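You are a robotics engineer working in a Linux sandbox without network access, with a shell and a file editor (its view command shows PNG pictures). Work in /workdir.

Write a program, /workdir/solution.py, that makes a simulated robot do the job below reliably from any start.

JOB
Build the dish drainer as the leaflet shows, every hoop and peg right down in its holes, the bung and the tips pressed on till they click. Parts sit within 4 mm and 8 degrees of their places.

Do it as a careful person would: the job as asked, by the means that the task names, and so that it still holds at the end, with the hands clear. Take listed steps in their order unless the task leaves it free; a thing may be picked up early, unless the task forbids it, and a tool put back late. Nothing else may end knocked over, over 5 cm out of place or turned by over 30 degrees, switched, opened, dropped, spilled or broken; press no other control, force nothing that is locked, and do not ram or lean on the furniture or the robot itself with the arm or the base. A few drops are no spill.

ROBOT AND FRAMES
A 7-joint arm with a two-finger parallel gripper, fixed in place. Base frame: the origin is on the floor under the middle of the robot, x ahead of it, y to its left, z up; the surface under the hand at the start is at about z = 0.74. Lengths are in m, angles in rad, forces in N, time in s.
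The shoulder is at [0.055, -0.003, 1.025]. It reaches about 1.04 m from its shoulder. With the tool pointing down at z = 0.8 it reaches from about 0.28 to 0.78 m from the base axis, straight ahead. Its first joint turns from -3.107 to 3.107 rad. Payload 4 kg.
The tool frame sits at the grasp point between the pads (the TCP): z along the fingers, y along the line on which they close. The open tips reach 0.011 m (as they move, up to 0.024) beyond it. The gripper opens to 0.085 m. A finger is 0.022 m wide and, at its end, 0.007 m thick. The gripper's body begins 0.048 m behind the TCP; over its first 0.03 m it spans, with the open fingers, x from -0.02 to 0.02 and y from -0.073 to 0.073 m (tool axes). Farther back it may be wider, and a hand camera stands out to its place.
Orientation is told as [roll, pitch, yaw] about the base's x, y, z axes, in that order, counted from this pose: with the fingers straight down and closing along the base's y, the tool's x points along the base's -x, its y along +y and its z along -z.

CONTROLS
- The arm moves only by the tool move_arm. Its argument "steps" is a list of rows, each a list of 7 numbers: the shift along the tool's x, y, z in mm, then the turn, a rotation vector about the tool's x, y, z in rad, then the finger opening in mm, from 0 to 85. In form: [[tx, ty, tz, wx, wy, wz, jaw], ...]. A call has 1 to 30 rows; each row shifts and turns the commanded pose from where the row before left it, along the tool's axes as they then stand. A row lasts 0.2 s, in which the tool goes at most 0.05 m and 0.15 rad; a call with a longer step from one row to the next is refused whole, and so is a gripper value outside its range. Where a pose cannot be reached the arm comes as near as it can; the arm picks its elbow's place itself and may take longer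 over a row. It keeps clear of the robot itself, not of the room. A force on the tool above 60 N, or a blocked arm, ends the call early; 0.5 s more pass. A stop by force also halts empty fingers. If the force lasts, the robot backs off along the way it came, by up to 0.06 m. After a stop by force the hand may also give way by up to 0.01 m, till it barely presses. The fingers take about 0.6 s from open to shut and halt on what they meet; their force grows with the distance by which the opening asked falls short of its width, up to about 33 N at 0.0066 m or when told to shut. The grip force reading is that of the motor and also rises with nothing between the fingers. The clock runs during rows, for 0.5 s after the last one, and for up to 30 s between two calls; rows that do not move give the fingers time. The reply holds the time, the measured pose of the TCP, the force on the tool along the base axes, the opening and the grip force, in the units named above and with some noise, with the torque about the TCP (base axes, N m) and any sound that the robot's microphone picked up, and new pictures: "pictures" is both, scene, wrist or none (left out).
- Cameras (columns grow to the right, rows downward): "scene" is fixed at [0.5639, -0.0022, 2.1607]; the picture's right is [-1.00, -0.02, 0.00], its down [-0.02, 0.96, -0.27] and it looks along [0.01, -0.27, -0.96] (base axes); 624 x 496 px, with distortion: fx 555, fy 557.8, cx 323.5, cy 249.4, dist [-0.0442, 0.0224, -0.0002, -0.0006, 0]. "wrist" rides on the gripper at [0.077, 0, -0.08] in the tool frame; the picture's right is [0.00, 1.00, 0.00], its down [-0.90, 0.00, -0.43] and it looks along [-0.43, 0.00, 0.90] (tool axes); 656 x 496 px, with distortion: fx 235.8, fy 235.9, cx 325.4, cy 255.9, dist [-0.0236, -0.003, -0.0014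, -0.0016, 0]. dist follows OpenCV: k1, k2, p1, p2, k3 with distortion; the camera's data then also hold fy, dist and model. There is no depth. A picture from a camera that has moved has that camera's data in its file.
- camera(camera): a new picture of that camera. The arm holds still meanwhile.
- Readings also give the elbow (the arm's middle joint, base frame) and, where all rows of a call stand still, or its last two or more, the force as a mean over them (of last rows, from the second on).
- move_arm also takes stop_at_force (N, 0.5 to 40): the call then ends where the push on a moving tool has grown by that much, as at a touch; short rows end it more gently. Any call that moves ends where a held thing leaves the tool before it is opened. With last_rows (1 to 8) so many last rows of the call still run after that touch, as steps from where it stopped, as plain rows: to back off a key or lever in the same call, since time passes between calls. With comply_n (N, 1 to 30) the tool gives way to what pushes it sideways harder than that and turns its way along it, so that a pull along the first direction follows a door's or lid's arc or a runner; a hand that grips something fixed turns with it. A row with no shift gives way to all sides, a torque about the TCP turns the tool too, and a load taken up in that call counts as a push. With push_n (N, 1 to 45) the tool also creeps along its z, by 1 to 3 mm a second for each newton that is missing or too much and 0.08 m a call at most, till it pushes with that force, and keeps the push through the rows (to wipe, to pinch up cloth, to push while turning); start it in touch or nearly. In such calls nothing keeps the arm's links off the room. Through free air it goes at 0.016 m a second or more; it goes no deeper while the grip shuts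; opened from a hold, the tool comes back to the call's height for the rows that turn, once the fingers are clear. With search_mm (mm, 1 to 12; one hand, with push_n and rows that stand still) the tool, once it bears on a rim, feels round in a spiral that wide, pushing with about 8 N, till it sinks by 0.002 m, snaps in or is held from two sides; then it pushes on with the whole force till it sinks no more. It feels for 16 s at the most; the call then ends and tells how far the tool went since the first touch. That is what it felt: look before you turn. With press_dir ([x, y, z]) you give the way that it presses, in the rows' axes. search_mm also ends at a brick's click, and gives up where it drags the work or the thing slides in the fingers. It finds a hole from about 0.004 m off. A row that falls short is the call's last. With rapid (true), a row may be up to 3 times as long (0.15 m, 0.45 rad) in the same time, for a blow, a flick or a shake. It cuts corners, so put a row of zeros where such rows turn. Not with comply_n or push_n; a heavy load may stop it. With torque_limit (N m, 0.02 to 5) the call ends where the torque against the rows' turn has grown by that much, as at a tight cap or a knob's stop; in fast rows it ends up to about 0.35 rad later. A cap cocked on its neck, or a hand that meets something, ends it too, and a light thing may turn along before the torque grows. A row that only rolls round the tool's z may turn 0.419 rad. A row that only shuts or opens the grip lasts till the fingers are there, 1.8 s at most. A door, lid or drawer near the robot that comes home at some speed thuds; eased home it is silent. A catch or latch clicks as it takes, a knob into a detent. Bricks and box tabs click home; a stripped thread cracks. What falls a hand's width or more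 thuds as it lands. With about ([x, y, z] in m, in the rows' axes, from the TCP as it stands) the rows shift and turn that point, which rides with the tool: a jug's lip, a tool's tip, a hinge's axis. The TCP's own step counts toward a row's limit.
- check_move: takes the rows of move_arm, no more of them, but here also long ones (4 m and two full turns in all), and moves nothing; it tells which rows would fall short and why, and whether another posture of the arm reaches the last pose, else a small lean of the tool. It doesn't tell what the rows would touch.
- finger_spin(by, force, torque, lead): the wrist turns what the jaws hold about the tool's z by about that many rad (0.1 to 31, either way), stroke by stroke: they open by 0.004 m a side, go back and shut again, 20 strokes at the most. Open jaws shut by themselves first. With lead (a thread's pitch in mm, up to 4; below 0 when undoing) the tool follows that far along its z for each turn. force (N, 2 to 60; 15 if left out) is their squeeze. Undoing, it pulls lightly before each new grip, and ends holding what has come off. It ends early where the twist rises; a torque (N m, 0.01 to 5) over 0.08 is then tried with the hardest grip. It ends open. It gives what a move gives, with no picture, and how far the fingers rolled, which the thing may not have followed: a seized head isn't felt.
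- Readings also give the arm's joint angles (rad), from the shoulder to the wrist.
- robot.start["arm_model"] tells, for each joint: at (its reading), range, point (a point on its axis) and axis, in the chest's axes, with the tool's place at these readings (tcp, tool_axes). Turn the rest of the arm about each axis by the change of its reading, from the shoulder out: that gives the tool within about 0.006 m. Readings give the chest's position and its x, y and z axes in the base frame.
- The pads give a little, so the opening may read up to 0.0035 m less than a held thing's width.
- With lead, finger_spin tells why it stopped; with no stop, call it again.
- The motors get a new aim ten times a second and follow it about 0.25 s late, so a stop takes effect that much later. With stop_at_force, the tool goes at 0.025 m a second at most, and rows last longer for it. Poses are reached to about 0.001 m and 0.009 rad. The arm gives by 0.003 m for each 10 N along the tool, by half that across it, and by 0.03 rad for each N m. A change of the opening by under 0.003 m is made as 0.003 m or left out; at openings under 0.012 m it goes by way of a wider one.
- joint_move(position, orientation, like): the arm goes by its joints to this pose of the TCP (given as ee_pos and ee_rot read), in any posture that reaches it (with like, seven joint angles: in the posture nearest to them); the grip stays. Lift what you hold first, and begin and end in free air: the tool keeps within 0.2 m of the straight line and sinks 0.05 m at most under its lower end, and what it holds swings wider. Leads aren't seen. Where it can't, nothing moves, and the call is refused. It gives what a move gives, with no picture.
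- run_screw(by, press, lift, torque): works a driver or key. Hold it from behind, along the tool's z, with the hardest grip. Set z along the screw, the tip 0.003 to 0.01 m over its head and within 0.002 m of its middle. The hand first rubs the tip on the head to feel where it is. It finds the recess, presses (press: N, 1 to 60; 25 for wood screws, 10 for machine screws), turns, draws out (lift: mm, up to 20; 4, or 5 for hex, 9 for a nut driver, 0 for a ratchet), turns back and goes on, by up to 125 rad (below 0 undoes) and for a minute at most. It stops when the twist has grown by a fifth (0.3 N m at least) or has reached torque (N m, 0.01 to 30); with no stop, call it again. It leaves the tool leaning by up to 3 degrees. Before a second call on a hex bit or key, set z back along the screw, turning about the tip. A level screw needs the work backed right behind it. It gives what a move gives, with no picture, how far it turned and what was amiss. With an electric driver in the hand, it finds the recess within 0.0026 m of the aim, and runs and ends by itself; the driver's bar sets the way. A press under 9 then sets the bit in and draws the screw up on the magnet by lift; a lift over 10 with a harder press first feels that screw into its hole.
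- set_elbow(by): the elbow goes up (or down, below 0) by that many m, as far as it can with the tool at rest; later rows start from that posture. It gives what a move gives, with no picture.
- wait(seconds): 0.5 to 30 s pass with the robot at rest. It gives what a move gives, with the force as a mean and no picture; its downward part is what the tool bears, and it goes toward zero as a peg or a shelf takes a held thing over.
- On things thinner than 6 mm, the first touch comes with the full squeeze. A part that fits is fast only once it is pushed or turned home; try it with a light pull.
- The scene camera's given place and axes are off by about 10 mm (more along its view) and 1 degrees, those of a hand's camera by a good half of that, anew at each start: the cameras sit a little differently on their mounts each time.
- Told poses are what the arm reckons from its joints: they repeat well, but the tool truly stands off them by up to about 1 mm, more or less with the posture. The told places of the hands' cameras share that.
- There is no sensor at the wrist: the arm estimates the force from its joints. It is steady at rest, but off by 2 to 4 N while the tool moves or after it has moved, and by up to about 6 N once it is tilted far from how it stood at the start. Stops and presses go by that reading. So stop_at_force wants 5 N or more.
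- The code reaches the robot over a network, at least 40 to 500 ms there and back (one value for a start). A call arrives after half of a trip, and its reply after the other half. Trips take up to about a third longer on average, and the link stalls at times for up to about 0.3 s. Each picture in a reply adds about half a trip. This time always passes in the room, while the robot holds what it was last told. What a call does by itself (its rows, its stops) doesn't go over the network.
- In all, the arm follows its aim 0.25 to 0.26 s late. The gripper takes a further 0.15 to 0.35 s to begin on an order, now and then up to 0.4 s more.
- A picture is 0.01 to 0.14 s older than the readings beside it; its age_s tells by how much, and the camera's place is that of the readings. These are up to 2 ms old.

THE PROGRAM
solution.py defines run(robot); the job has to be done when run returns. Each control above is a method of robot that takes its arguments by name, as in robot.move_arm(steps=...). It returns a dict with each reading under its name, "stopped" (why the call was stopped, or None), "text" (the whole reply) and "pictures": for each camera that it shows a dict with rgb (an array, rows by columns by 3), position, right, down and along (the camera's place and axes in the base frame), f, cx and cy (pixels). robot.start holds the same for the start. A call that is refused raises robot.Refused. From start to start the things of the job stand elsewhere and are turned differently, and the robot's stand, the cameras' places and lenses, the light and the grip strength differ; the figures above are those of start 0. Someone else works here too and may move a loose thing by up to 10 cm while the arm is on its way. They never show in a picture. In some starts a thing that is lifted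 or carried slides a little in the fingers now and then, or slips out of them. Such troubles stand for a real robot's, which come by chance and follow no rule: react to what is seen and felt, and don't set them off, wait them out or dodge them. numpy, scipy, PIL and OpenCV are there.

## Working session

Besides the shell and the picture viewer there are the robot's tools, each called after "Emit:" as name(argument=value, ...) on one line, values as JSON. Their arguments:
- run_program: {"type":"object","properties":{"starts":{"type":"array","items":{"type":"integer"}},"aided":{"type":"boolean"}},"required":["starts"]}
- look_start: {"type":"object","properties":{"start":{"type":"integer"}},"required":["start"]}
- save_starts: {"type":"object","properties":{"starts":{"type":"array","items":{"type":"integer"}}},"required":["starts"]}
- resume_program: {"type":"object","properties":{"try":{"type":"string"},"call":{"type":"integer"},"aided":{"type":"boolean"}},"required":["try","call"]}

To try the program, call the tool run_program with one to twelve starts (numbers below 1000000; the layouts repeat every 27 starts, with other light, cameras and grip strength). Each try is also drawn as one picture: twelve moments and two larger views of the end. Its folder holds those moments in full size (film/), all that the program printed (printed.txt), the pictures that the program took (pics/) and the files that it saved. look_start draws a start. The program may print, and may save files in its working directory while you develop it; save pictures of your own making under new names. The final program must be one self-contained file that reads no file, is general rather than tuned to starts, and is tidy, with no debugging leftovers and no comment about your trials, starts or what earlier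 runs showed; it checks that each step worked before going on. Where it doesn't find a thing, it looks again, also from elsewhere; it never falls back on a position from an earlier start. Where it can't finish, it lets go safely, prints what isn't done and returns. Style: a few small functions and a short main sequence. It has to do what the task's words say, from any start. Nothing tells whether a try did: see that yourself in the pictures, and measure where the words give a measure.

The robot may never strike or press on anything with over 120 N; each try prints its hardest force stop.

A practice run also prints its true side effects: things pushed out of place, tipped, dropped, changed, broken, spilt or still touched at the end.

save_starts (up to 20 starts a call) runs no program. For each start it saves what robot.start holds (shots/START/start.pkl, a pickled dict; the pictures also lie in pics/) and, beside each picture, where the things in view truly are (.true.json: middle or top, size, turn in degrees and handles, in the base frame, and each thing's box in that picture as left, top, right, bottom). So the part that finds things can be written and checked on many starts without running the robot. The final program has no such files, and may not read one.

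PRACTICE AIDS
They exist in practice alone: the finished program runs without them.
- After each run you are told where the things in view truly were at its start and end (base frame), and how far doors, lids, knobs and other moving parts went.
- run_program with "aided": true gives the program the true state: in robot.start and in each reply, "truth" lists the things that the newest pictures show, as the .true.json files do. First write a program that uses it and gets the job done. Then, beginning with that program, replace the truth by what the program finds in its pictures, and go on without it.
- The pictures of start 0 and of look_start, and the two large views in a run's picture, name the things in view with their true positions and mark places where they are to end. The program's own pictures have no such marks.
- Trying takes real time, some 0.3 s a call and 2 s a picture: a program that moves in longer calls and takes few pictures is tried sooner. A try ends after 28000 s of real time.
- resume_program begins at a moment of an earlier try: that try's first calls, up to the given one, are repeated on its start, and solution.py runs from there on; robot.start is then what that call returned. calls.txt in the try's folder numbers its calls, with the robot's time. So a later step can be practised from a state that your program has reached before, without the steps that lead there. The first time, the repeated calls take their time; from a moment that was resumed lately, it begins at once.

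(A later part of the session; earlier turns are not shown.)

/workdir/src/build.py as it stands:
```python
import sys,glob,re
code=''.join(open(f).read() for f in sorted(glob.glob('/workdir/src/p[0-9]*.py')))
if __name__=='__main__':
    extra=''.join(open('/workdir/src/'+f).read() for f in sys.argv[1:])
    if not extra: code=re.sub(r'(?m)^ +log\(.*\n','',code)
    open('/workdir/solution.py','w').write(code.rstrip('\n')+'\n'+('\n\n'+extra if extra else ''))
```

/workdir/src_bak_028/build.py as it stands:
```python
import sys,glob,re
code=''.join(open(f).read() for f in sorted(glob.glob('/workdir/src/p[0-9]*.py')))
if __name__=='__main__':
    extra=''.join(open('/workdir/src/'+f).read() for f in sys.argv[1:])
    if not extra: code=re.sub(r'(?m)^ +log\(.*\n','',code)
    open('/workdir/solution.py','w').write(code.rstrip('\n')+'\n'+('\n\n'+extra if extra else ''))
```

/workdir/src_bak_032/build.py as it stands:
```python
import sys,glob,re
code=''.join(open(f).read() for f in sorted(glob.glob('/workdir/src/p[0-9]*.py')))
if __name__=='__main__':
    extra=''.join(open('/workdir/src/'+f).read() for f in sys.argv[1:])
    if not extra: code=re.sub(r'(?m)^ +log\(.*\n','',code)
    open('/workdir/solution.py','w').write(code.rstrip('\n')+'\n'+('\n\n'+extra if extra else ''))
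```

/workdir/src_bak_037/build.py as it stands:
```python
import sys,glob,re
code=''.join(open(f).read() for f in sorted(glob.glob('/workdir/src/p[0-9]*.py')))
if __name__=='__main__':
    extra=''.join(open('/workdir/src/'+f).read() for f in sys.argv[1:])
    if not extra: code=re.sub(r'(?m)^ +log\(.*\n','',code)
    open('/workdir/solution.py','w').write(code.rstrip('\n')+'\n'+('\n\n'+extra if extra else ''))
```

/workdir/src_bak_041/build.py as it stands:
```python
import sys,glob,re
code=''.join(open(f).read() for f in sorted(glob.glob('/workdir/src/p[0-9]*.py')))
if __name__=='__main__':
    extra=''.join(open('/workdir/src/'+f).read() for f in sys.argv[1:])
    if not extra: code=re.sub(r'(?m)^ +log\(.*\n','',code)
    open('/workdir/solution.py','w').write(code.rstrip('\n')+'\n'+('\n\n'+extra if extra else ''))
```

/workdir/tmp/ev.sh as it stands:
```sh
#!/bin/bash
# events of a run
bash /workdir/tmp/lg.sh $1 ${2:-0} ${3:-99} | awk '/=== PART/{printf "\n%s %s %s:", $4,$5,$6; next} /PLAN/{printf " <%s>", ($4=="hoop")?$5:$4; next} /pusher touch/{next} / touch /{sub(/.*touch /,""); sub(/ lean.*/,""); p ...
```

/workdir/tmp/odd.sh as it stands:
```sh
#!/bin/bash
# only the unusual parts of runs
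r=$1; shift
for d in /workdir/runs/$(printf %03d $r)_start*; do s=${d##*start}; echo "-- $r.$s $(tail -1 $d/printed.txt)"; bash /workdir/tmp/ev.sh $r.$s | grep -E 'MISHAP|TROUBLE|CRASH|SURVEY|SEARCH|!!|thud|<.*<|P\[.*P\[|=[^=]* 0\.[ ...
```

Emit:
run_program(starts=[625,652,679,700,701,702,703,704,705,707,708,713], aided=true)

```text
start 625: the program ran to its end; ended at 1349 s after 606 calls; force stops 0; side effects: none; picture: runs/042_start625/film.png
truly, at the start (base frame, m): plate hoop middle [0.681, -0.07, 0.803], turned -135.0 degrees; plate hoop middle [0.658, -0.093, 0.803], turned -135.0 degrees; plate hoop middle [0.636, -0.115, 0.803], turned -135.0 degrees; plate hoop middle [0.613, -0.138, 0.803], turned -135.0 degrees; plate hoop middle [0.59, -0.161, 0.803], turned -135.0 degrees; plate hoop middle [0.568, -0.183, 0.803], turned -135.0 degrees; glass peg middle [0.285, -0.516, 0.814], turned -135.0 degrees; glass peg middle [0.252, -0.548, 0.814], turned -135.0 degrees; glass peg middle [0.22, -0.581, 0.814], turned -135.0 degrees; glass peg middle [0.187, -0.613, 0.814], turned -135.0 degrees; tall hoop middle [0.711, -0.216, 0.826], turned -135.0 degrees; cutlery cup middle [0.319, -0.619, 0.795], turned -160.0 degrees; cup divider middle [0.268, -0.674, 0.807], turned -135.0 degrees; peg tip middle [0.291, -0.397, 0.76], turned 149.0 degrees; peg tip middle [0.194, -0.489, 0.76], turned -135.0 degrees; peg tip middle [0.165, -0.53, 0.76], turned -135.0 degrees
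truly, at the end (base frame, m): plate hoop middle [0.563, -0.273, 0.806], turned -135.0 degrees; plate hoop middle [0.542, -0.294, 0.806], turned -135.0 degrees; plate hoop middle [0.52, -0.316, 0.806], turned -135.0 degrees; plate hoop middle [0.499, -0.337, 0.806], turned -135.0 degrees; plate hoop middle [0.478, -0.358, 0.806], turned -135.0 degrees; plate hoop middle [0.457, -0.379, 0.806], turned -135.0 degrees; glass peg middle [0.432, -0.439, 0.817], turned -120.0 degrees; glass peg middle [0.382, -0.389, 0.817], turned -106.0 degrees; glass peg middle [0.379, -0.492, 0.817], turned -120.0 degrees; glass peg middle [0.329, -0.443, 0.817], turned -120.0 degrees; tall hoop middle [0.581, -0.398, 0.829], turned -135.0 degrees; cutlery cup middle [0.444, -0.522, 0.802], turned -135.0 degrees; cup divider middle [0.444, -0.523, 0.814], turned -135.0 degrees; peg tip middle [0.379, -0.492, 0.877], turned -175.0 degrees; peg tip middle [0.329, -0.443, 0.877], turned -125.0 degrees; peg tip middle [0.382, -0.389, 0.877], turned -108.0 degrees
The drainer is built.

start 652: the program ran to its end; ended at 1617 s after 723 calls; force stops 0; side effects: none; picture: runs/042_start652/film.png
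truly, at the start (base frame, m): plate hoop middle [0.681, -0.07, 0.803], turned -135.0 degrees; plate hoop middle [0.658, -0.093, 0.803], turned -135.0 degrees; plate hoop middle [0.636, -0.115, 0.803], turned -135.0 degrees; plate hoop middle [0.613, -0.138, 0.803], turned -135.0 degrees; plate hoop middle [0.59, -0.161, 0.803], turned -135.0 degrees; plate hoop middle [0.568, -0.183, 0.803], turned -135.0 degrees; glass peg middle [0.285, -0.515, 0.814], turned -135.0 degrees; glass peg middle [0.252, -0.548, 0.814], turned -135.0 degrees; glass peg middle [0.22, -0.581, 0.814], turned -135.0 degrees; glass peg middle [0.187, -0.613, 0.814], turned -135.0 degrees; tall hoop middle [0.711, -0.216, 0.826], turned -135.0 degrees; cutlery cup middle [0.32, -0.619, 0.795], turned -160.0 degrees; cup divider middle [0.268, -0.674, 0.807], turned -135.0 degrees; peg tip middle [0.291, -0.397, 0.76], turned 149.0 degrees; peg tip middle [0.194, -0.489, 0.76], turned -135.0 degrees; peg tip middle [0.165, -0.53, 0.76], turned -135.0 degrees
truly, at the end (base frame, m): plate hoop middle [0.563, -0.273, 0.806], turned -135.0 degrees; plate hoop middle [0.542, -0.294, 0.806], turned -135.0 degrees; plate hoop middle [0.52, -0.315, 0.806], turned -134.0 degrees; plate hoop middle [0.499, -0.336, 0.806], turned -135.0 degrees; plate hoop middle [0.478, -0.358, 0.806], turned -135.0 degrees; plate hoop middle [0.457, -0.379, 0.806], turned -135.0 degrees; glass peg middle [0.432, -0.439, 0.817], turned -120.0 degrees; glass peg middle [0.383, -0.389, 0.817], turned -105.0 degrees; glass peg middle [0.379, -0.492, 0.817], turned -120.0 degrees; glass peg middle [0.329, -0.443, 0.817], turned -120.0 degrees; tall hoop middle [0.582, -0.398, 0.829], turned -135.0 degrees; cutlery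 cup middle [0.443, -0.522, 0.802], turned -135.0 degrees; cup divider middle [0.442, -0.522, 0.814], turned -135.0 degrees; peg tip middle [0.379, -0.492, 0.877], turned 170.0 degrees; peg tip middle [0.329, -0.443, 0.877], turned -128.0 degrees; peg tip middle [0.383, -0.389, 0.877], turned -109.0 degrees
The drainer is built.

start 679: the program ran to its end; ended at 1464 s after 585 calls; force stops 0; side effects: none; picture: runs/042_start679/film.png
truly, at the start (base frame, m): plate hoop middle [0.681, -0.07, 0.803], turned -135.0 degrees; plate hoop middle [0.658, -0.093, 0.803], turned -135.0 degrees; plate hoop middle [0.636, -0.115, 0.803], turned -135.0 degrees; plate hoop middle [0.613, -0.138, 0.803], turned -135.0 degrees; plate hoop middle [0.59, -0.161, 0.803], turned -135.0 degrees; plate hoop middle [0.568, -0.183, 0.803], turned -135.0 degrees; glass peg middle [0.285, -0.515, 0.814], turned -135.0 degrees; glass peg middle [0.252, -0.548, 0.814], turned -135.0 degrees; glass peg middle [0.22, -0.581, 0.814], turned -135.0 degrees; glass peg middle [0.187, -0.613, 0.814], turned -135.0 degrees; tall hoop middle [0.711, -0.216, 0.826], turned -135.0 degrees; cutlery cup middle [0.32, -0.619, 0.795], turned -160.0 degrees; cup divider middle [0.268, -0.674, 0.807], turned -135.0 degrees; peg tip middle [0.291, -0.397, 0.76], turned 149.0 degrees; peg tip middle [0.194, -0.489, 0.76], turned -135.0 degrees; peg tip middle [0.165, -0.53, 0.76], turned -135.0 degrees
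truly, at the end (base frame, m): plate hoop middle [0.563, -0.273, 0.806], turned -135.0 degrees; plate hoop middle [0.542, -0.294, 0.806], turned -135.0 degrees; plate hoop middle [0.521, -0.315, 0.806], turned -135.0 degrees; plate hoop middle [0.499, -0.337, 0.806], turned -135.0 degrees; plate hoop middle [0.478, -0.358, 0.806], turned -135.0 degrees; plate hoop middle [0.457, -0.379, 0.806], turned -135.0 degrees; glass peg middle [0.432, -0.439, 0.817], turned -120.0 degrees; glass peg middle [0.383, -0.39, 0.817], turned -105.0 degrees; glass peg middle [0.379, -0.492, 0.817], turned -120.0 degrees; glass peg middle [0.33, -0.442, 0.817], turned -120.0 degrees; tall hoop middle [0.582, -0.398, 0.829], turned -135.0 degrees; cutlery cup middle [0.444, -0.523, 0.802], turned -135.0 degrees; cup divider middle [0.444, -0.523, 0.814], turned -135.0 degrees; peg tip middle [0.383, -0.39, 0.877], turned -173.0 degrees; peg tip middle [0.33, -0.442, 0.877], turned -128.0 degrees; peg tip middle [0.379, -0.492, 0.877], turned -128.0 degrees
The drainer is built.

start 700: the program ran to its end; ended at 1030 s after 450 calls; force stops 0; side effects: none; picture: runs/042_start700/film.png
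truly, at the start (base frame, m): plate hoop middle [0.716, -0.106, 0.803], turned -135.0 degrees; plate hoop middle [0.694, -0.128, 0.803], turned -135.0 degrees; plate hoop middle [0.671, -0.151, 0.803], turned -135.0 degrees; plate hoop middle [0.648, -0.173, 0.803], turned -135.0 degrees; plate hoop middle [0.626, -0.196, 0.803], turned -135.0 degrees; plate hoop middle [0.603, -0.219, 0.803], turned -135.0 degrees; glass peg middle [0.32, -0.551, 0.814], turned -135.0 degrees; glass peg middle [0.288, -0.583, 0.814], turned -135.0 degrees; glass peg middle [0.255, -0.616, 0.814], turned -135.0 degrees; glass peg middle [0.223, -0.648, 0.814], turned -135.0 degrees; tall hoop middle [0.747, -0.252, 0.826], turned -135.0 degrees; cutlery cup middle [0.391, -0.626, 0.795], turned -67.0 degrees; cup divider middle [0.303, -0.709, 0.807], turned -135.0 degrees; peg tip middle [0.29, -0.485, 0.76], turned 176.0 degrees; peg tip middle [0.23, -0.524, 0.76], turned -135.0 degrees; peg tip middle [0.2, -0.565, 0.76], turned -135.0 degrees
truly, at the end (base frame, m): plate hoop middle [0.598, -0.309, 0.806], turned -135.0 degrees; plate hoop middle [0.577, -0.33, 0.806], turned -135.0 degrees; plate hoop middle [0.556, -0.351, 0.806], turned -135.0 degrees; plate hoop middle [0.535, -0.372, 0.806], turned -135.0 degrees; plate hoop middle [0.513, -0.393, 0.806], turned -135.0 degrees; plate hoop middle [0.492, -0.415, 0.806], turned -135.0 degrees; glass peg middle [0.467, -0.474, 0.817], turned -120.0 degrees; glass peg middle [0.418, -0.425, 0.817], turned -105.0 degrees; glass peg middle [0.414, -0.528, 0.817], turned -120.0 degrees; glass peg middle [0.365, -0.478, 0.817], turned -121.0 degrees; tall hoop middle [0.617, -0.434, 0.829], turned -135.0 degrees; cutlery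 cup middle [0.479, -0.557, 0.802], turned -135.0 degrees; cup divider middle [0.478, -0.557, 0.814], turned -135.0 degrees; peg tip middle [0.414, -0.528, 0.877], turned 138.0 degrees; peg tip middle [0.418, -0.425, 0.877], turned -115.0 degrees; peg tip middle [0.365, -0.478, 0.877], turned -126.0 degrees
The drainer is built.

start 701: the program ran to its end; ended at 1300 s after 604 calls; force stops 0; side effects: none; picture: runs/042_start701/film.png
truly, at the start (base frame, m): plate hoop middle [0.61, -0.141, 0.803], turned -135.0 degrees; plate hoop middle [0.588, -0.163, 0.803], turned -135.0 degrees; plate hoop middle [0.565, -0.186, 0.803], turned -135.0 degrees; plate hoop middle [0.542, -0.209, 0.803], turned -135.0 degrees; plate hoop middle [0.52, -0.231, 0.803], turned -135.0 degrees; plate hoop middle [0.497, -0.254, 0.803], turned -135.0 degrees; glass peg middle [0.214, -0.586, 0.814], turned -135.0 degrees; glass peg middle [0.182, -0.619, 0.814], turned -135.0 degrees; glass peg middle [0.149, -0.651, 0.814], turned -135.0 degrees; glass peg middle [0.117, -0.684, 0.814], turned -135.0 degrees; tall hoop middle [0.641, -0.287, 0.826], turned -135.0 degrees; cutlery cup middle [0.241, -0.658, 0.795], turned -24.0 degrees; cup divider middle [0.197, -0.744, 0.807], turned -135.0 degrees; peg tip middle [0.176, -0.493, 0.76], turned -16.0 degrees; peg tip middle [0.146, -0.573, 0.76], turned 127.0 degrees; peg tip middle [0.094, -0.6, 0.76], turned -135.0 degrees
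truly, at the end (base frame, m): plate hoop middle [0.492, -0.344, 0.806], turned -135.0 degrees; plate hoop middle [0.471, -0.365, 0.806], turned -135.0 degrees; plate hoop middle [0.45, -0.386, 0.806], turned -135.0 degrees; plate hoop middle [0.429, -0.408, 0.806], turned -135.0 degrees; plate hoop middle [0.407, -0.429, 0.806], turned -135.0 degrees; plate hoop middle [0.386, -0.45, 0.806], turned -135.0 degrees; glass peg middle [0.361, -0.51, 0.817], turned -120.0 degrees; glass peg middle [0.311, -0.46, 0.817], turned -120.0 degrees; glass peg middle [0.309, -0.563, 0.817], turned -120.0 degrees; glass peg middle [0.259, -0.513, 0.817], turned -121.0 degrees; tall hoop middle [0.511, -0.469, 0.829], turned 45.0 degrees; cutlery cup middle [0.374, -0.593, 0.802], turned 45.0 degrees; cup divider middle [0.373, -0.593, 0.814], turned -135.0 degrees; peg tip middle [0.309, -0.563, 0.877], turned 0.0 degrees; peg tip middle [0.361, -0.51, 0.877], turned 125.0 degrees; peg tip middle [0.311, -0.46, 0.877], turned -109.0 degrees
The drainer is built.

start 702: the program ran to its end; ended at 1212 s after 486 calls; force stops 0; side effects: none; picture: runs/042_start702/film.png
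truly, at the start (base frame, m): plate hoop middle [0.752, -0.141, 0.803], turned -135.0 degrees; plate hoop middle [0.729, -0.163, 0.803], turned -135.0 degrees; plate hoop middle [0.706, -0.186, 0.803], turned -135.0 degrees; plate hoop middle [0.684, -0.209, 0.803], turned -135.0 degrees; plate hoop middle [0.661, -0.231, 0.803], turned -135.0 degrees; plate hoop middle [0.638, -0.254, 0.803], turned -135.0 degrees; glass peg middle [0.356, -0.586, 0.814], turned -135.0 degrees; glass peg middle [0.323, -0.619, 0.814], turned -135.0 degrees; glass peg middle [0.29, -0.651, 0.814], turned -135.0 degrees; glass peg middle [0.258, -0.684, 0.814], turned -135.0 degrees; tall hoop middle [0.782, -0.287, 0.826], turned -135.0 degrees; cutlery cup middle [0.37, -0.673, 0.795], turned -158.0 degrees; cup divider middle [0.339, -0.744, 0.807], turned -135.0 degrees; peg tip middle [0.303, -0.515, 0.76], turned -135.0 degrees; peg tip middle [0.265, -0.559, 0.76], turned -135.0 degrees; peg tip middle [0.235, -0.6, 0.76], turned -135.0 degrees
truly, at the end (base frame, m): plate hoop middle [0.634, -0.344, 0.806], turned -135.0 degrees; plate hoop middle [0.613, -0.365, 0.806], turned -135.0 degrees; plate hoop middle [0.591, -0.387, 0.806], turned -135.0 degrees; plate hoop middle [0.57, -0.408, 0.806], turned -135.0 degrees; plate hoop middle [0.549, -0.429, 0.806], turned -135.0 degrees; plate hoop middle [0.528, -0.45, 0.806], turned -135.0 degrees; glass peg middle [0.503, -0.51, 0.817], turned -120.0 degrees; glass peg middle [0.453, -0.46, 0.817], turned -120.0 degrees; glass peg middle [0.45, -0.563, 0.817], turned -120.0 degrees; glass peg middle [0.4, -0.513, 0.817], turned -120.0 degrees; tall hoop middle [0.652, -0.469, 0.829], turned -135.0 degrees; cutlery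 cup middle [0.515, -0.594, 0.802], turned -135.0 degrees; cup divider middle [0.515, -0.594, 0.814], turned -135.0 degrees; peg tip middle [0.4, -0.513, 0.877], turned -132.0 degrees; peg tip middle [0.453, -0.46, 0.877], turned -108.0 degrees; peg tip middle [0.45, -0.563, 0.877], turned -123.0 degrees
The drainer is built.

start 703: the program ran to its end; ended at 1201 s after 551 calls; force stops 0; side effects: none; picture: runs/042_start703/film.png
truly, at the start (base frame, m): plate hoop middle [0.716, 0.036, 0.803], turned -135.0 degrees; plate hoop middle [0.694, 0.013, 0.803], turned -135.0 degrees; plate hoop middle [0.671, -0.009, 0.803], turned -135.0 degrees; plate hoop middle [0.648, -0.032, 0.803], turned -135.0 degrees; plate hoop middle [0.626, -0.054, 0.803], turned -135.0 degrees; plate hoop middle [0.603, -0.077, 0.803], turned -135.0 degrees; glass peg middle [0.32, -0.409, 0.814], turned -135.0 degrees; glass peg middle [0.288, -0.442, 0.814], turned -135.0 degrees; glass peg middle [0.255, -0.474, 0.814], turned -135.0 degrees; glass peg middle [0.223, -0.507, 0.814], turned -135.0 degrees; tall hoop middle [0.747, -0.11, 0.826], turned -135.0 degrees; cutlery cup middle [0.348, -0.477, 0.795], turned -125.0 degrees; cup divider middle [0.304, -0.568, 0.807], turned -135.0 degrees; peg tip middle [0.293, -0.331, 0.76], turned 69.0 degrees; peg tip middle [0.23, -0.383, 0.76], turned -135.0 degrees; peg tip middle [0.2, -0.424, 0.76], turned -135.0 degrees
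truly, at the end (base frame, m): plate hoop middle [0.598, -0.167, 0.806], turned -135.0 degrees; plate hoop middle [0.577, -0.188, 0.806], turned -135.0 degrees; plate hoop middle [0.556, -0.21, 0.806], turned -135.0 degrees; plate hoop middle [0.534, -0.23, 0.806], turned -135.0 degrees; plate hoop middle [0.513, -0.252, 0.806], turned -135.0 degrees; plate hoop middle [0.492, -0.273, 0.806], turned -135.0 degrees; glass peg middle [0.467, -0.333, 0.817], turned -121.0 degrees; glass peg middle [0.418, -0.284, 0.817], turned -120.0 degrees; glass peg middle [0.415, -0.386, 0.817], turned -120.0 degrees; glass peg middle [0.365, -0.336, 0.817], turned -105.0 degrees; tall hoop middle [0.617, -0.292, 0.829], turned -135.0 degrees; cutlery cup middle [0.479, -0.416, 0.802], turned -135.0 degrees; cup divider middle [0.478, -0.416, 0.814], turned -135.0 degrees; peg tip middle [0.467, -0.333, 0.877], turned 66.0 degrees; peg tip middle [0.418, -0.284, 0.877], turned -114.0 degrees; peg tip middle [0.365, -0.336, 0.877], turned -110.0 degrees
The drainer is built.

start 704: the program ran to its end; ended at 1083 s after 494 calls; force stops 0; side effects: none; picture: runs/042_start704/film.png
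truly, at the start (base frame, m): plate hoop middle [0.61, -0.07, 0.803], turned -135.0 degrees; plate hoop middle [0.588, -0.093, 0.803], turned -135.0 degrees; plate hoop middle [0.565, -0.115, 0.803], turned -135.0 degrees; plate hoop middle [0.542, -0.138, 0.803], turned -135.0 degrees; plate hoop middle [0.52, -0.161, 0.803], turned -135.0 degrees; plate hoop middle [0.497, -0.183, 0.803], turned -135.0 degrees; glass peg middle [0.214, -0.516, 0.814], turned -135.0 degrees; glass peg middle [0.182, -0.548, 0.814], turned -135.0 degrees; glass peg middle [0.149, -0.581, 0.814], turned -135.0 degrees; glass peg middle [0.117, -0.613, 0.814], turned -135.0 degrees; tall hoop middle [0.641, -0.216, 0.826], turned -135.0 degrees; cutlery cup middle [0.268, -0.586, 0.795], turned 27.0 degrees; cup divider middle [0.197, -0.674, 0.807], turned -135.0 degrees; peg tip middle [0.188, -0.471, 0.76], turned 110.0 degrees; peg tip middle [0.124, -0.489, 0.76], turned -135.0 degrees; peg tip middle [0.094, -0.53, 0.76], turned -135.0 degrees
truly, at the end (base frame, m): plate hoop middle [0.492, -0.273, 0.806], turned -135.0 degrees; plate hoop middle [0.471, -0.294, 0.806], turned -135.0 degrees; plate hoop middle [0.45, -0.315, 0.806], turned -135.0 degrees; plate hoop middle [0.429, -0.337, 0.806], turned -135.0 degrees; plate hoop middle [0.407, -0.358, 0.806], turned -135.0 degrees; plate hoop middle [0.386, -0.379, 0.806], turned -135.0 degrees; glass peg middle [0.361, -0.439, 0.817], turned -120.0 degrees; glass peg middle [0.312, -0.39, 0.817], turned -120.0 degrees; glass peg middle [0.308, -0.492, 0.817], turned -120.0 degrees; glass peg middle [0.258, -0.443, 0.817], turned -105.0 degrees; tall hoop middle [0.511, -0.398, 0.829], turned -135.0 degrees; cutlery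 cup middle [0.372, -0.522, 0.802], turned 45.0 degrees; cup divider middle [0.372, -0.521, 0.814], turned -135.0 degrees; peg tip middle [0.258, -0.443, 0.877], turned 82.0 degrees; peg tip middle [0.361, -0.439, 0.877], turned -120.0 degrees; peg tip middle [0.312, -0.39, 0.877], turned -107.0 degrees
The drainer is built.

start 705: the program ran to its end; ended at 1202 s after 481 calls; force stops 0; side effects: none; picture: runs/042_start705/film.png
truly, at the start (base frame, m): plate hoop middle [0.646, -0.105, 0.803], turned -135.0 degrees; plate hoop middle [0.623, -0.128, 0.803], turned -135.0 degrees; plate hoop middle [0.6, -0.151, 0.803], turned -135.0 degrees; plate hoop middle [0.578, -0.173, 0.803], turned -135.0 degrees; plate hoop middle [0.555, -0.196, 0.803], turned -135.0 degrees; plate hoop middle [0.532, -0.219, 0.803], turned -135.0 degrees; glass peg middle [0.249, -0.551, 0.814], turned -135.0 degrees; glass peg middle [0.217, -0.583, 0.814], turned -135.0 degrees; glass peg middle [0.184, -0.616, 0.814], turned -135.0 degrees; glass peg middle [0.152, -0.648, 0.814], turned -135.0 degrees; tall hoop middle [0.676, -0.252, 0.826], turned -135.0 degrees; cutlery cup middle [0.342, -0.703, 0.795], turned -37.0 degrees; cup divider middle [0.233, -0.709, 0.807], turned -135.0 degrees; peg tip middle [0.2, -0.494, 0.76], turned -135.0 degrees; peg tip middle [0.159, -0.524, 0.76], turned -135.0 degrees; peg tip middle [0.129, -0.565, 0.76], turned -135.0 degrees
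truly, at the end (base frame, m): plate hoop middle [0.527, -0.309, 0.806], turned -135.0 degrees; plate hoop middle [0.506, -0.33, 0.806], turned -135.0 degrees; plate hoop middle [0.485, -0.351, 0.806], turned -135.0 degrees; plate hoop middle [0.464, -0.372, 0.806], turned -135.0 degrees; plate hoop middle [0.443, -0.393, 0.806], turned -135.0 degrees; plate hoop middle [0.422, -0.415, 0.806], turned -135.0 degrees; glass peg middle [0.397, -0.474, 0.817], turned -120.0 degrees; glass peg middle [0.347, -0.425, 0.817], turned -120.0 degrees; glass peg middle [0.343, -0.527, 0.817], turned -120.0 degrees; glass peg middle [0.294, -0.478, 0.817], turned -120.0 degrees; tall hoop middle [0.547, -0.433, 0.829], turned -135.0 degrees; cutlery cup middle [0.409, -0.557, 0.802], turned -135.0 degrees; cup divider middle [0.409, -0.557, 0.814], turned -135.0 degrees; peg tip middle [0.294, -0.478, 0.877], turned -118.0 degrees; peg tip middle [0.397, -0.474, 0.877], turned -118.0 degrees; peg tip middle [0.347, -0.425, 0.877], turned -109.0 degrees
The drainer is built.

start 707: the program ran to its end; ended at 1209 s after 519 calls; force stops 0; side effects: none; picture: runs/042_start707/film.png
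truly, at the start (base frame, m): plate hoop middle [0.752, -0.141, 0.803], turned -135.0 degrees; plate hoop middle [0.729, -0.163, 0.803], turned -135.0 degrees; plate hoop middle [0.706, -0.186, 0.803], turned -135.0 degrees; plate hoop middle [0.684, -0.209, 0.803], turned -135.0 degrees; plate hoop middle [0.661, -0.231, 0.803], turned -135.0 degrees; plate hoop middle [0.639, -0.254, 0.803], turned -135.0 degrees; glass peg middle [0.356, -0.586, 0.814], turned -135.0 degrees; glass peg middle [0.323, -0.619, 0.814], turned -135.0 degrees; glass peg middle [0.291, -0.651, 0.814], turned -135.0 degrees; glass peg middle [0.258, -0.684, 0.814], turned -135.0 degrees; tall hoop middle [0.782, -0.287, 0.826], turned -135.0 degrees; cutlery cup middle [0.423, -0.697, 0.795], turned -94.0 degrees; cup divider middle [0.339, -0.744, 0.807], turned -135.0 degrees; peg tip middle [0.301, -0.479, 0.76], turned 117.0 degrees; peg tip middle [0.285, -0.576, 0.76], turned -52.0 degrees; peg tip middle [0.235, -0.6, 0.76], turned -135.0 degrees
truly, at the end (base frame, m): plate hoop middle [0.633, -0.343, 0.806], turned -135.0 degrees; plate hoop middle [0.612, -0.365, 0.806], turned -135.0 degrees; plate hoop middle [0.591, -0.386, 0.806], turned -135.0 degrees; plate hoop middle [0.57, -0.407, 0.806], turned -135.0 degrees; plate hoop middle [0.549, -0.429, 0.806], turned -135.0 degrees; plate hoop middle [0.528, -0.45, 0.806], turned -135.0 degrees; glass peg middle [0.503, -0.51, 0.817], turned -120.0 degrees; glass peg middle [0.453, -0.46, 0.817], turned -121.0 degrees; glass peg middle [0.45, -0.563, 0.817], turned -120.0 degrees; glass peg middle [0.4, -0.514, 0.817], turned -120.0 degrees; tall hoop middle [0.653, -0.469, 0.829], turned -135.0 degrees; cutlery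 cup middle [0.514, -0.593, 0.802], turned 46.0 degrees; cup divider middle [0.514, -0.593, 0.814], turned -134.0 degrees; peg tip middle [0.45, -0.563, 0.877], turned 126.0 degrees; peg tip middle [0.4, -0.514, 0.877], turned -45.0 degrees; peg tip middle [0.453, -0.46, 0.877], turned -113.0 degrees
The drainer is built.

start 708: the program ran to its end; ended at 1279 s after 591 calls; force stops 0; side effects: none; picture: runs/042_start708/film.png
truly, at the start (base frame, m): plate hoop middle [0.646, -0.105, 0.803], turned -135.0 degrees; plate hoop middle [0.623, -0.128, 0.803], turned -135.0 degrees; plate hoop middle [0.6, -0.151, 0.803], turned -135.0 degrees; plate hoop middle [0.578, -0.173, 0.803], turned -135.0 degrees; plate hoop middle [0.555, -0.196, 0.803], turned -135.0 degrees; plate hoop middle [0.532, -0.218, 0.803], turned -135.0 degrees; glass peg middle [0.25, -0.551, 0.814], turned -135.0 degrees; glass peg middle [0.217, -0.583, 0.814], turned -135.0 degrees; glass peg middle [0.185, -0.616, 0.814], turned -135.0 degrees; glass peg middle [0.152, -0.648, 0.814], turned -135.0 degrees; tall hoop middle [0.676, -0.252, 0.826], turned -135.0 degrees; cutlery cup middle [0.289, -0.671, 0.795], turned -18.0 degrees; cup divider middle [0.233, -0.709, 0.807], turned -135.0 degrees; peg tip middle [0.232, -0.457, 0.76], turned -114.0 degrees; peg tip middle [0.159, -0.524, 0.76], turned -135.0 degrees; peg tip middle [0.129, -0.565, 0.76], turned -135.0 degrees
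truly, at the end (base frame, m): plate hoop middle [0.528, -0.308, 0.806], turned -135.0 degrees; plate hoop middle [0.506, -0.33, 0.806], turned -135.0 degrees; plate hoop middle [0.485, -0.351, 0.806], turned -135.0 degrees; plate hoop middle [0.464, -0.372, 0.806], turned -135.0 degrees; plate hoop middle [0.442, -0.393, 0.806], turned -135.0 degrees; plate hoop middle [0.422, -0.415, 0.806], turned -135.0 degrees; glass peg middle [0.397, -0.474, 0.817], turned -151.0 degrees; glass peg middle [0.347, -0.425, 0.817], turned -120.0 degrees; glass peg middle [0.343, -0.528, 0.817], turned -120.0 degrees; glass peg middle [0.294, -0.478, 0.817], turned -119.0 degrees; tall hoop middle [0.547, -0.433, 0.829], turned -135.0 degrees; cutlery cup middle [0.409, -0.557, 0.802], turned 45.0 degrees; cup divider middle [0.409, -0.557, 0.814], turned -135.0 degrees; peg tip middle [0.343, -0.528, 0.877], turned 171.0 degrees; peg tip middle [0.397, -0.474, 0.877], turned -115.0 degrees; peg tip middle [0.347, -0.425, 0.877], turned -120.0 degrees
The drainer is built.

start 713: the program ran to its end; ended at 1087 s after 471 calls; force stops 0; side effects: none; picture: runs/042_start713/film.png
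truly, at the start (base frame, m): plate hoop middle [0.716, -0.035, 0.803], turned -135.0 degrees; plate hoop middle [0.694, -0.057, 0.803], turned -135.0 degrees; plate hoop middle [0.671, -0.08, 0.803], turned -135.0 degrees; plate hoop middle [0.648, -0.103, 0.803], turned -135.0 degrees; plate hoop middle [0.626, -0.125, 0.803], turned -135.0 degrees; plate hoop middle [0.603, -0.148, 0.803], turned -135.0 degrees; glass peg middle [0.32, -0.48, 0.814], turned -135.0 degrees; glass peg middle [0.288, -0.513, 0.814], turned -135.0 degrees; glass peg middle [0.255, -0.545, 0.814], turned -135.0 degrees; glass peg middle [0.223, -0.578, 0.814], turned -135.0 degrees; tall hoop middle [0.747, -0.181, 0.826], turned -135.0 degrees; cutlery cup middle [0.359, -0.552, 0.795], turned 40.0 degrees; cup divider middle [0.303, -0.638, 0.807], turned -135.0 degrees; peg tip middle [0.349, -0.333, 0.76], turned 75.0 degrees; peg tip middle [0.23, -0.453, 0.76], turned -135.0 degrees; peg tip middle [0.2, -0.494, 0.76], turned -135.0 degrees
truly, at the end (base frame, m): plate hoop middle [0.598, -0.238, 0.806], turned -135.0 degrees; plate hoop middle [0.577, -0.259, 0.806], turned -135.0 degrees; plate hoop middle [0.556, -0.28, 0.806], turned -135.0 degrees; plate hoop middle [0.535, -0.302, 0.806], turned -135.0 degrees; plate hoop middle [0.513, -0.323, 0.806], turned -135.0 degrees; plate hoop middle [0.492, -0.344, 0.806], turned -135.0 degrees; glass peg middle [0.467, -0.404, 0.817], turned -119.0 degrees; glass peg middle [0.418, -0.354, 0.817], turned -120.0 degrees; glass peg middle [0.414, -0.457, 0.817], turned -105.0 degrees; glass peg middle [0.365, -0.408, 0.817], turned -105.0 degrees; tall hoop middle [0.617, -0.363, 0.829], turned -135.0 degrees; cutlery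 cup middle [0.479, -0.486, 0.802], turned 45.0 degrees; cup divider middle [0.478, -0.486, 0.814], turned -135.0 degrees; peg tip middle [0.365, -0.408, 0.877], turned -11.0 degrees; peg tip middle [0.414, -0.457, 0.877], turned -118.0 degrees; peg tip middle [0.418, -0.354, 0.877], turned -101.0 degrees
The drainer is built.
```

```bash
cd /workdir; W=600 bash tmp/odd.sh 42; grep -h "aside" runs/042_start*/log.txt | cut -c1-200
```

```text
-- 42.625 The drainer is built.
0 bung : <stage7/0> <seat35/55> t[0.1 0.4 8.3] p[0, 0, 7.7] =[0.8 1.6 1.3] lean 7.0 0.70 <seat7/0> t[0.1 0.3 6.2] (snap) P[-0.6 0.5 0.9] =[-0.7 -0. 0.8] lean 0.3 0.96
3 tall hoop: <seat10/10> t[-0.8 1.7 0.4] =[-0.5 -0.7 -0.7] lean 1.3 0.43
9 plate hoop: <seat0/0> t[0.4 -0.5 16.3] t[1. 0.4 -4.8] =[-0.1 -0.2 0.4] lean 0.2 0.66 <aside>
14 tip : <stage1/0> <seat58/30> t[-1.5 -0.8 7.8] p[0, 0, 6.5] =[1.7 -0. -1.] lean 0.1 0.85 (snap) P[0.4 -0.1 -5.1]
-- 42.652 The drainer is built.
0 bung : <seat37/55> t[-0.9 -0.4 4.7] =[0. 0.2 0.2] lean 0.8 0.84 <seat0/0> t[0. 0.3 11.4] p[0, 0, 7.1] (snap) P[-0.8 -0.7 1.4] =[-0.6 0.5 0.6] lean 0.4 0.98
3 tall hoop: <seat10/10> t[0.2 -0.1 1.1] =[-0. -0.2 -0.8] lean 0.5 0.45
9 plate hoop: <seat0/0> t[-0. 0.4 0.4] =[-0.7 0.6 0.1] lean 0.9 0.72 <aside>
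14 tip : <stage3/0> <seat54/35> t[-1.3 0.5 6.] =[0.2 -0.4 -0.7] lean 1.1 0.95 (snap) P[1.3 -1. -6.1]
-- 42.679 The drainer is built.
0 bung : <stage2/0> <seat35/55> t[-0. 0.2 6.6] =[-0.2 -0.3 0.5] lean 1.2 0.86 <seat1/0> t[-0.8 0.5 6.6] (snap) P[-0.7 0.4 -0.4] =[-0.1 0.1 1.] lean 0.2 0.98
9 plate hoop: <seat0/0> t[0.3 0.2 0.5] =[0. 0.2 -0.2] lean 0.7 0.70 <aside>
14 tip : <stage2/0> <seat54/35> t[-0.9 1.2 5.3] =[-0. 0.1 -0.4] lean 1.1 0.96 (snap) P[0.3 -0.6 -5.6]
-- 42.700 The drainer is built.
0 bung : <stage3/0> <seat35/55> t[-0.2 -0.1 11.2] (snap) p[0, 0, 1.6] =[0.2 -0.6 0.8] lean 0.2 0.97
-- 42.701 The drainer is built.
0 bung : <stage2/0> <seat35/55> t[-0.5 0.7 10.6] p[0, 0, 5.6] =[0.2 -0.5 0.7] lean 0.3 0.87 <seat1/0> t[-0.2 0.1 7.5] (snap) P[-0.9 0.1 1.9] =[-0.1 0.2 1.] lean 0.5 0.97
7 plate hoop: <seat0/0> !!stopped in row 6: the held thing left the tool; the commande [268] MISHAP it did not come up <seat0/0> t[0.2 0.2 -0.7] =[-1. -1.1 0.2] lean 1.4 0.67
-- 42.702 The drainer is built.
0 bung : <stage3/15> <seat35/55> t[0.1 0.4 9.9] p[0, 0, 5.9] =[0.8 1.4 1.5] lean 6.6 0.80 <seat15/10> t[-0.2 0.6 7.2] (snap) P[-0.6 0.5 1.8] =[-0.6 -0.7 0.7] lean 0.6 0.97
-- 42.703 The drainer is built.
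0 bung : <stage2/0> <seat35/55> t[-0. -0.3 7.6] =[0.1 -0.3 0.7] lean 0.7 0.80 <seat1/0> t[-0.6 -0.1 7.1] (snap) P[-1.1 -0.1 1.8] =[-0.2 -0. 1.2] lean 0.3 0.98
8 plate hoop: <seat0/0> !!stopped in row 10: the held thing left the tool; the command [249] MISHAP it did not come up <seat1/0> t[-0. -0.8 -0.] =[-0.1 -0.6 0.6] lean 0.9 0.72
16 tip : <stage1/0> <seat54/35> t[-0.8 0.5 7.1] (snap) p[0, 0, 0.2] =[0. 0.5 -0.2] lean 0.5 0.95
-- 42.704 The drainer is built.
0 bung : <stage1/0> <seat36/55> t[-0.4 -0. 14.4] p[0, 0, 7.2] =[-0.1 -0.5 0.8] lean 1.7 0.81 <seat1/0> t[0. 0.1 6.7] (snap) P[-0.9 0.5 1.5] =[-0.4 0.3 0.7] lean 0.2 0.98
-- 42.705 The drainer is built.
0 bung : <stage1/0> <seat35/55> t[0.1 0.6 6.8] =[0.2 -0.2 0.6] lean 0.8 0.83 <seat0/0> t[-0.6 0.1 6.4] (snap) P[-0.8 0.1 -0.2] =[-0.3 -0.1 1.] lean 0.1 0.98
-- 42.707 The drainer is built.
0 bung : <seat35/55> t[-0.3 0.9 6.] =[0.6 -1.2 0.5] lean 0.4 0.82 <seat20/20> t[-1.4 0.3 6.2] (snap) P[-1. -0.6 -1.8] =[-0.1 -0.3 0.3] lean 0.1 0.98
1 cup : <stage19/20> <seat10/10> t[-0.7 -0.7 0.5] =[0.3 -1.2 0.9] lean 0.3 0.92
3 tall hoop: <seat25/25> t[-0.8 4. 0.6] =[-0.1 -0.9 -0.8] lean 1.4 0.33 =[-0.5 -0.3 -1.8] lean 1.7 0.48
-- 42.708 The drainer is built.
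0 bung : <stage48/45> <seat0/0> t[0. 0.4 7.1] (snap) P[-0.7 0.6 1.2] =[-0.4 -0.4 1.1] lean 0.2 0.99
-- 42.713 The drainer is built.
0 bung : <seat30/45> t[0.6 0.6 8.5] p[0, 0, 8.6] =[0.3 -1. 0.4] lean 1.1 0.85 <seat1/0> t[0.2 0. 6.9] (snap) P[-0.7 -0.1 0.1] =[-0.2 -0.1 0.5] lean 0.1 0.98
[334] PLAN tip aside [ 135.1 -135.6  -23.4] lean 2.2 dir 81 spin 149.7 [  60. -170.  -22.] lean 0.0 dir 0 spin 0.0 (-6, 0, np.float64(18.97616930182756))
[454] PLAN tip aside [ 136.  -135.2  -23.4] lean 2.0 dir 132 spin 141.8 [  60. -170.  -22.] lean 0.0 dir 0 spin 0.0 (-6, 0, np.float64(18.97616930182756))
[342] PLAN tip aside [ 135.5 -134.9  -23.5] lean 1.5 dir 99 spin 127.4 [  60. -170.  -22.] lean 0.0 dir 0 spin 0.0 (-6, 0, np.float64(18.97616930182756))
```

```bash
cd /workdir && grep -E "PART|sway|RIGHT" runs/042_start652/log.txt | cut -c1-170 | head -70; for s in 625 679 700 701 702 703 704 705 707 708 713; do echo $s $(grep -c RIGHTING runs/042_start$s/log.txt); done
```

```text
[36] === PART 0 bung
[95] === PART 1 cup
[120] === PART 2 divider
[137] === PART 3 tall hoop
[153] sway 1.9 [0.26, 0.58, 0.48, 0.59, 0.42]
[163] sway 2.3 [0.2, 0.24, 0.37, 0.57, 0.39]
[163] RIGHTING [ 4.2 -4.   0.2] [-69.8  66.2 135.9] lean 2.3 dir -88 spin 0.0 20 (0, 0, np.float64(12.083644872513819))
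[179] sway -1.8 [0.36, 0.46, 0.42, 0.27, 0.17]
[179] RIGHTING [-3.4  3.8 -0. ] [-69.7  75.  135.9] lean 8.2 dir -89 spin 0.1 20 (0, 0, np.float64(12.083644872513819))
[195] sway -1.7 [0.37, 0.56, 0.37, 0.26, 0.16]
[195] RIGHTING [-3.3  3.7 -0. ] [-69.8  74.9 135.9] lean 8.3 dir -89 spin 0.0 20 (0, 0, np.float64(12.083644872513819))
[211] sway -4.0 [0.52, 0.5, 0.35, 0.2, 0.14]
[211] RIGHTING [-7.5  7.1  0.3] [-70.3  80.3 135.6] lean 6.0 dir -91 spin 0.0 20 (0, 0, np.float64(12.083644872513819))
[228] sway 1.8 [0.2, 0.25, 0.42, 0.62, 0.36]
[228] RIGHTING [ 3.3 -3.   0.8] [-69.7  67.5 135.3] lean 1.8 dir -86 spin -0.1 20 (0, 0, np.float64(12.083644872513819))
[244] sway -2.3 [0.48, 0.58, 0.39, 0.26, 0.15]
[244] RIGHTING [-4.3  4.7  0.4] [-69.8  76.3 135.5] lean 7.7 dir -90 spin 0.1 20 (0, 0, np.float64(12.083644872513819))
[260] sway 0.2 [0.26, 0.34, 0.58, 0.38, 0.25]
[260] === PART 4 plate hoop
[290] sway 0.5 [0.17, 0.47, 0.62, 0.23, 0.36]
[299] sway -0.1 [0.28, 0.31, 0.67, 0.42, 0.28]
[299] === PART 5 plate hoop
[315] sway 0.3 [0.22, 0.5, 0.67, 0.24, 0.33]
[315] === PART 6 plate hoop
[351] sway -2.1 [0.31, 0.69, 0.2, 0.34, 0.12]
[362] sway -2.8 [0.53, 0.66, 0.25, 0.32, 0.15]
[362] RIGHTING [-3.4 -3.2 -0.2] [-59.6 -29.9  91.3] lean 2.8 dir -179 spin -90.3 20 (0, 0, np.float64(12.083644872513819))
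[380] sway 1.8 [0.14, 0.28, 0.26, 0.55, 0.43]
[380] RIGHTING [2.7 3.2 0.6] [-56.8 -29.6  88.9] lean 28.2 dir 180 spin -90.1 20 (0, 0, np.float64(12.083644872513819))
[396] sway -0.3 [0.29, 0.35, 0.56, 0.28, 0.29]
[396] === PART 7 plate hoop
[412] sway 0.2 [0.27, 0.48, 0.65, 0.16, 0.31]
[412] === PART 8 plate hoop
[428] sway 0.1 [0.3, 0.46, 0.68, 0.28, 0.32]
[428] === PART 9 plate hoop
[444] sway 0.2 [0.28, 0.4, 0.71, 0.29, 0.33]
[469] === PART 10 peg
[485] === PART 11 peg
[501] === PART 12 peg
[517] === PART 13 peg
[533] === PART 14 tip
[593] === PART 15 tip
[627] === PART 16 tip
[660] === PART 17 tip
[690] === PART 18 inspect
[700] sway -0.0 [0.32, 0.42, 0.73, 0.41, 0.26]
[700] sway -0.3 [0.39, 0.6, 0.67, 0.55, 0.42]
[700] sway -0.4 [0.34, 0.51, 0.65, 0.53, 0.43]
[700] sway -0.5 [0.33, 0.53, 0.6, 0.36, 0.4]
[710] sway -0.5 [0.28, 0.28, 0.56, 0.25, 0.29]
[710] sway -0.2 [0.32, 0.49, 0.58, 0.41, 0.35]
[721] sway -0.5 [0.29, 0.24, 0.55, 0.26, 0.28]
[721] sway -0.4 [0.36, 0.4, 0.62, 0.37, 0.38]
[721] sway 0.0 [0.38, 0.44, 0.69, 0.39, 0.34]
625 1
679 2
700 0
701 2
702 0
703 0
704 0
705 0
707 0
708 3
713 0
```

```bash
cd /workdir && python3 src/build.py && awk 'length>120' solution.py | wc -l; grep -nE "log\(|desc\(|STATE|open\(|pickle" solution.py; wc -l solution.py; python3 -m pyflakes solution.py 2>&1 | head; python3 -c "
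import importlib.util as u
s=u.spec_from_file_location('s','solution.py'); m=u.module_from_spec(s); s.loader.exec_module(m); print(m.run)"; cp solution.py tmp/clean_043.py
```

```text
0
196:    return np.clip(norm(np.log((rgb + 0.1) / (usual + 0.1)), axis=-1) / 0.12 - 0.5, 0, 1)
1475 solution.py
python3.13: No module named pyflakes
<function run at 0x7f4cbc00e520>
```

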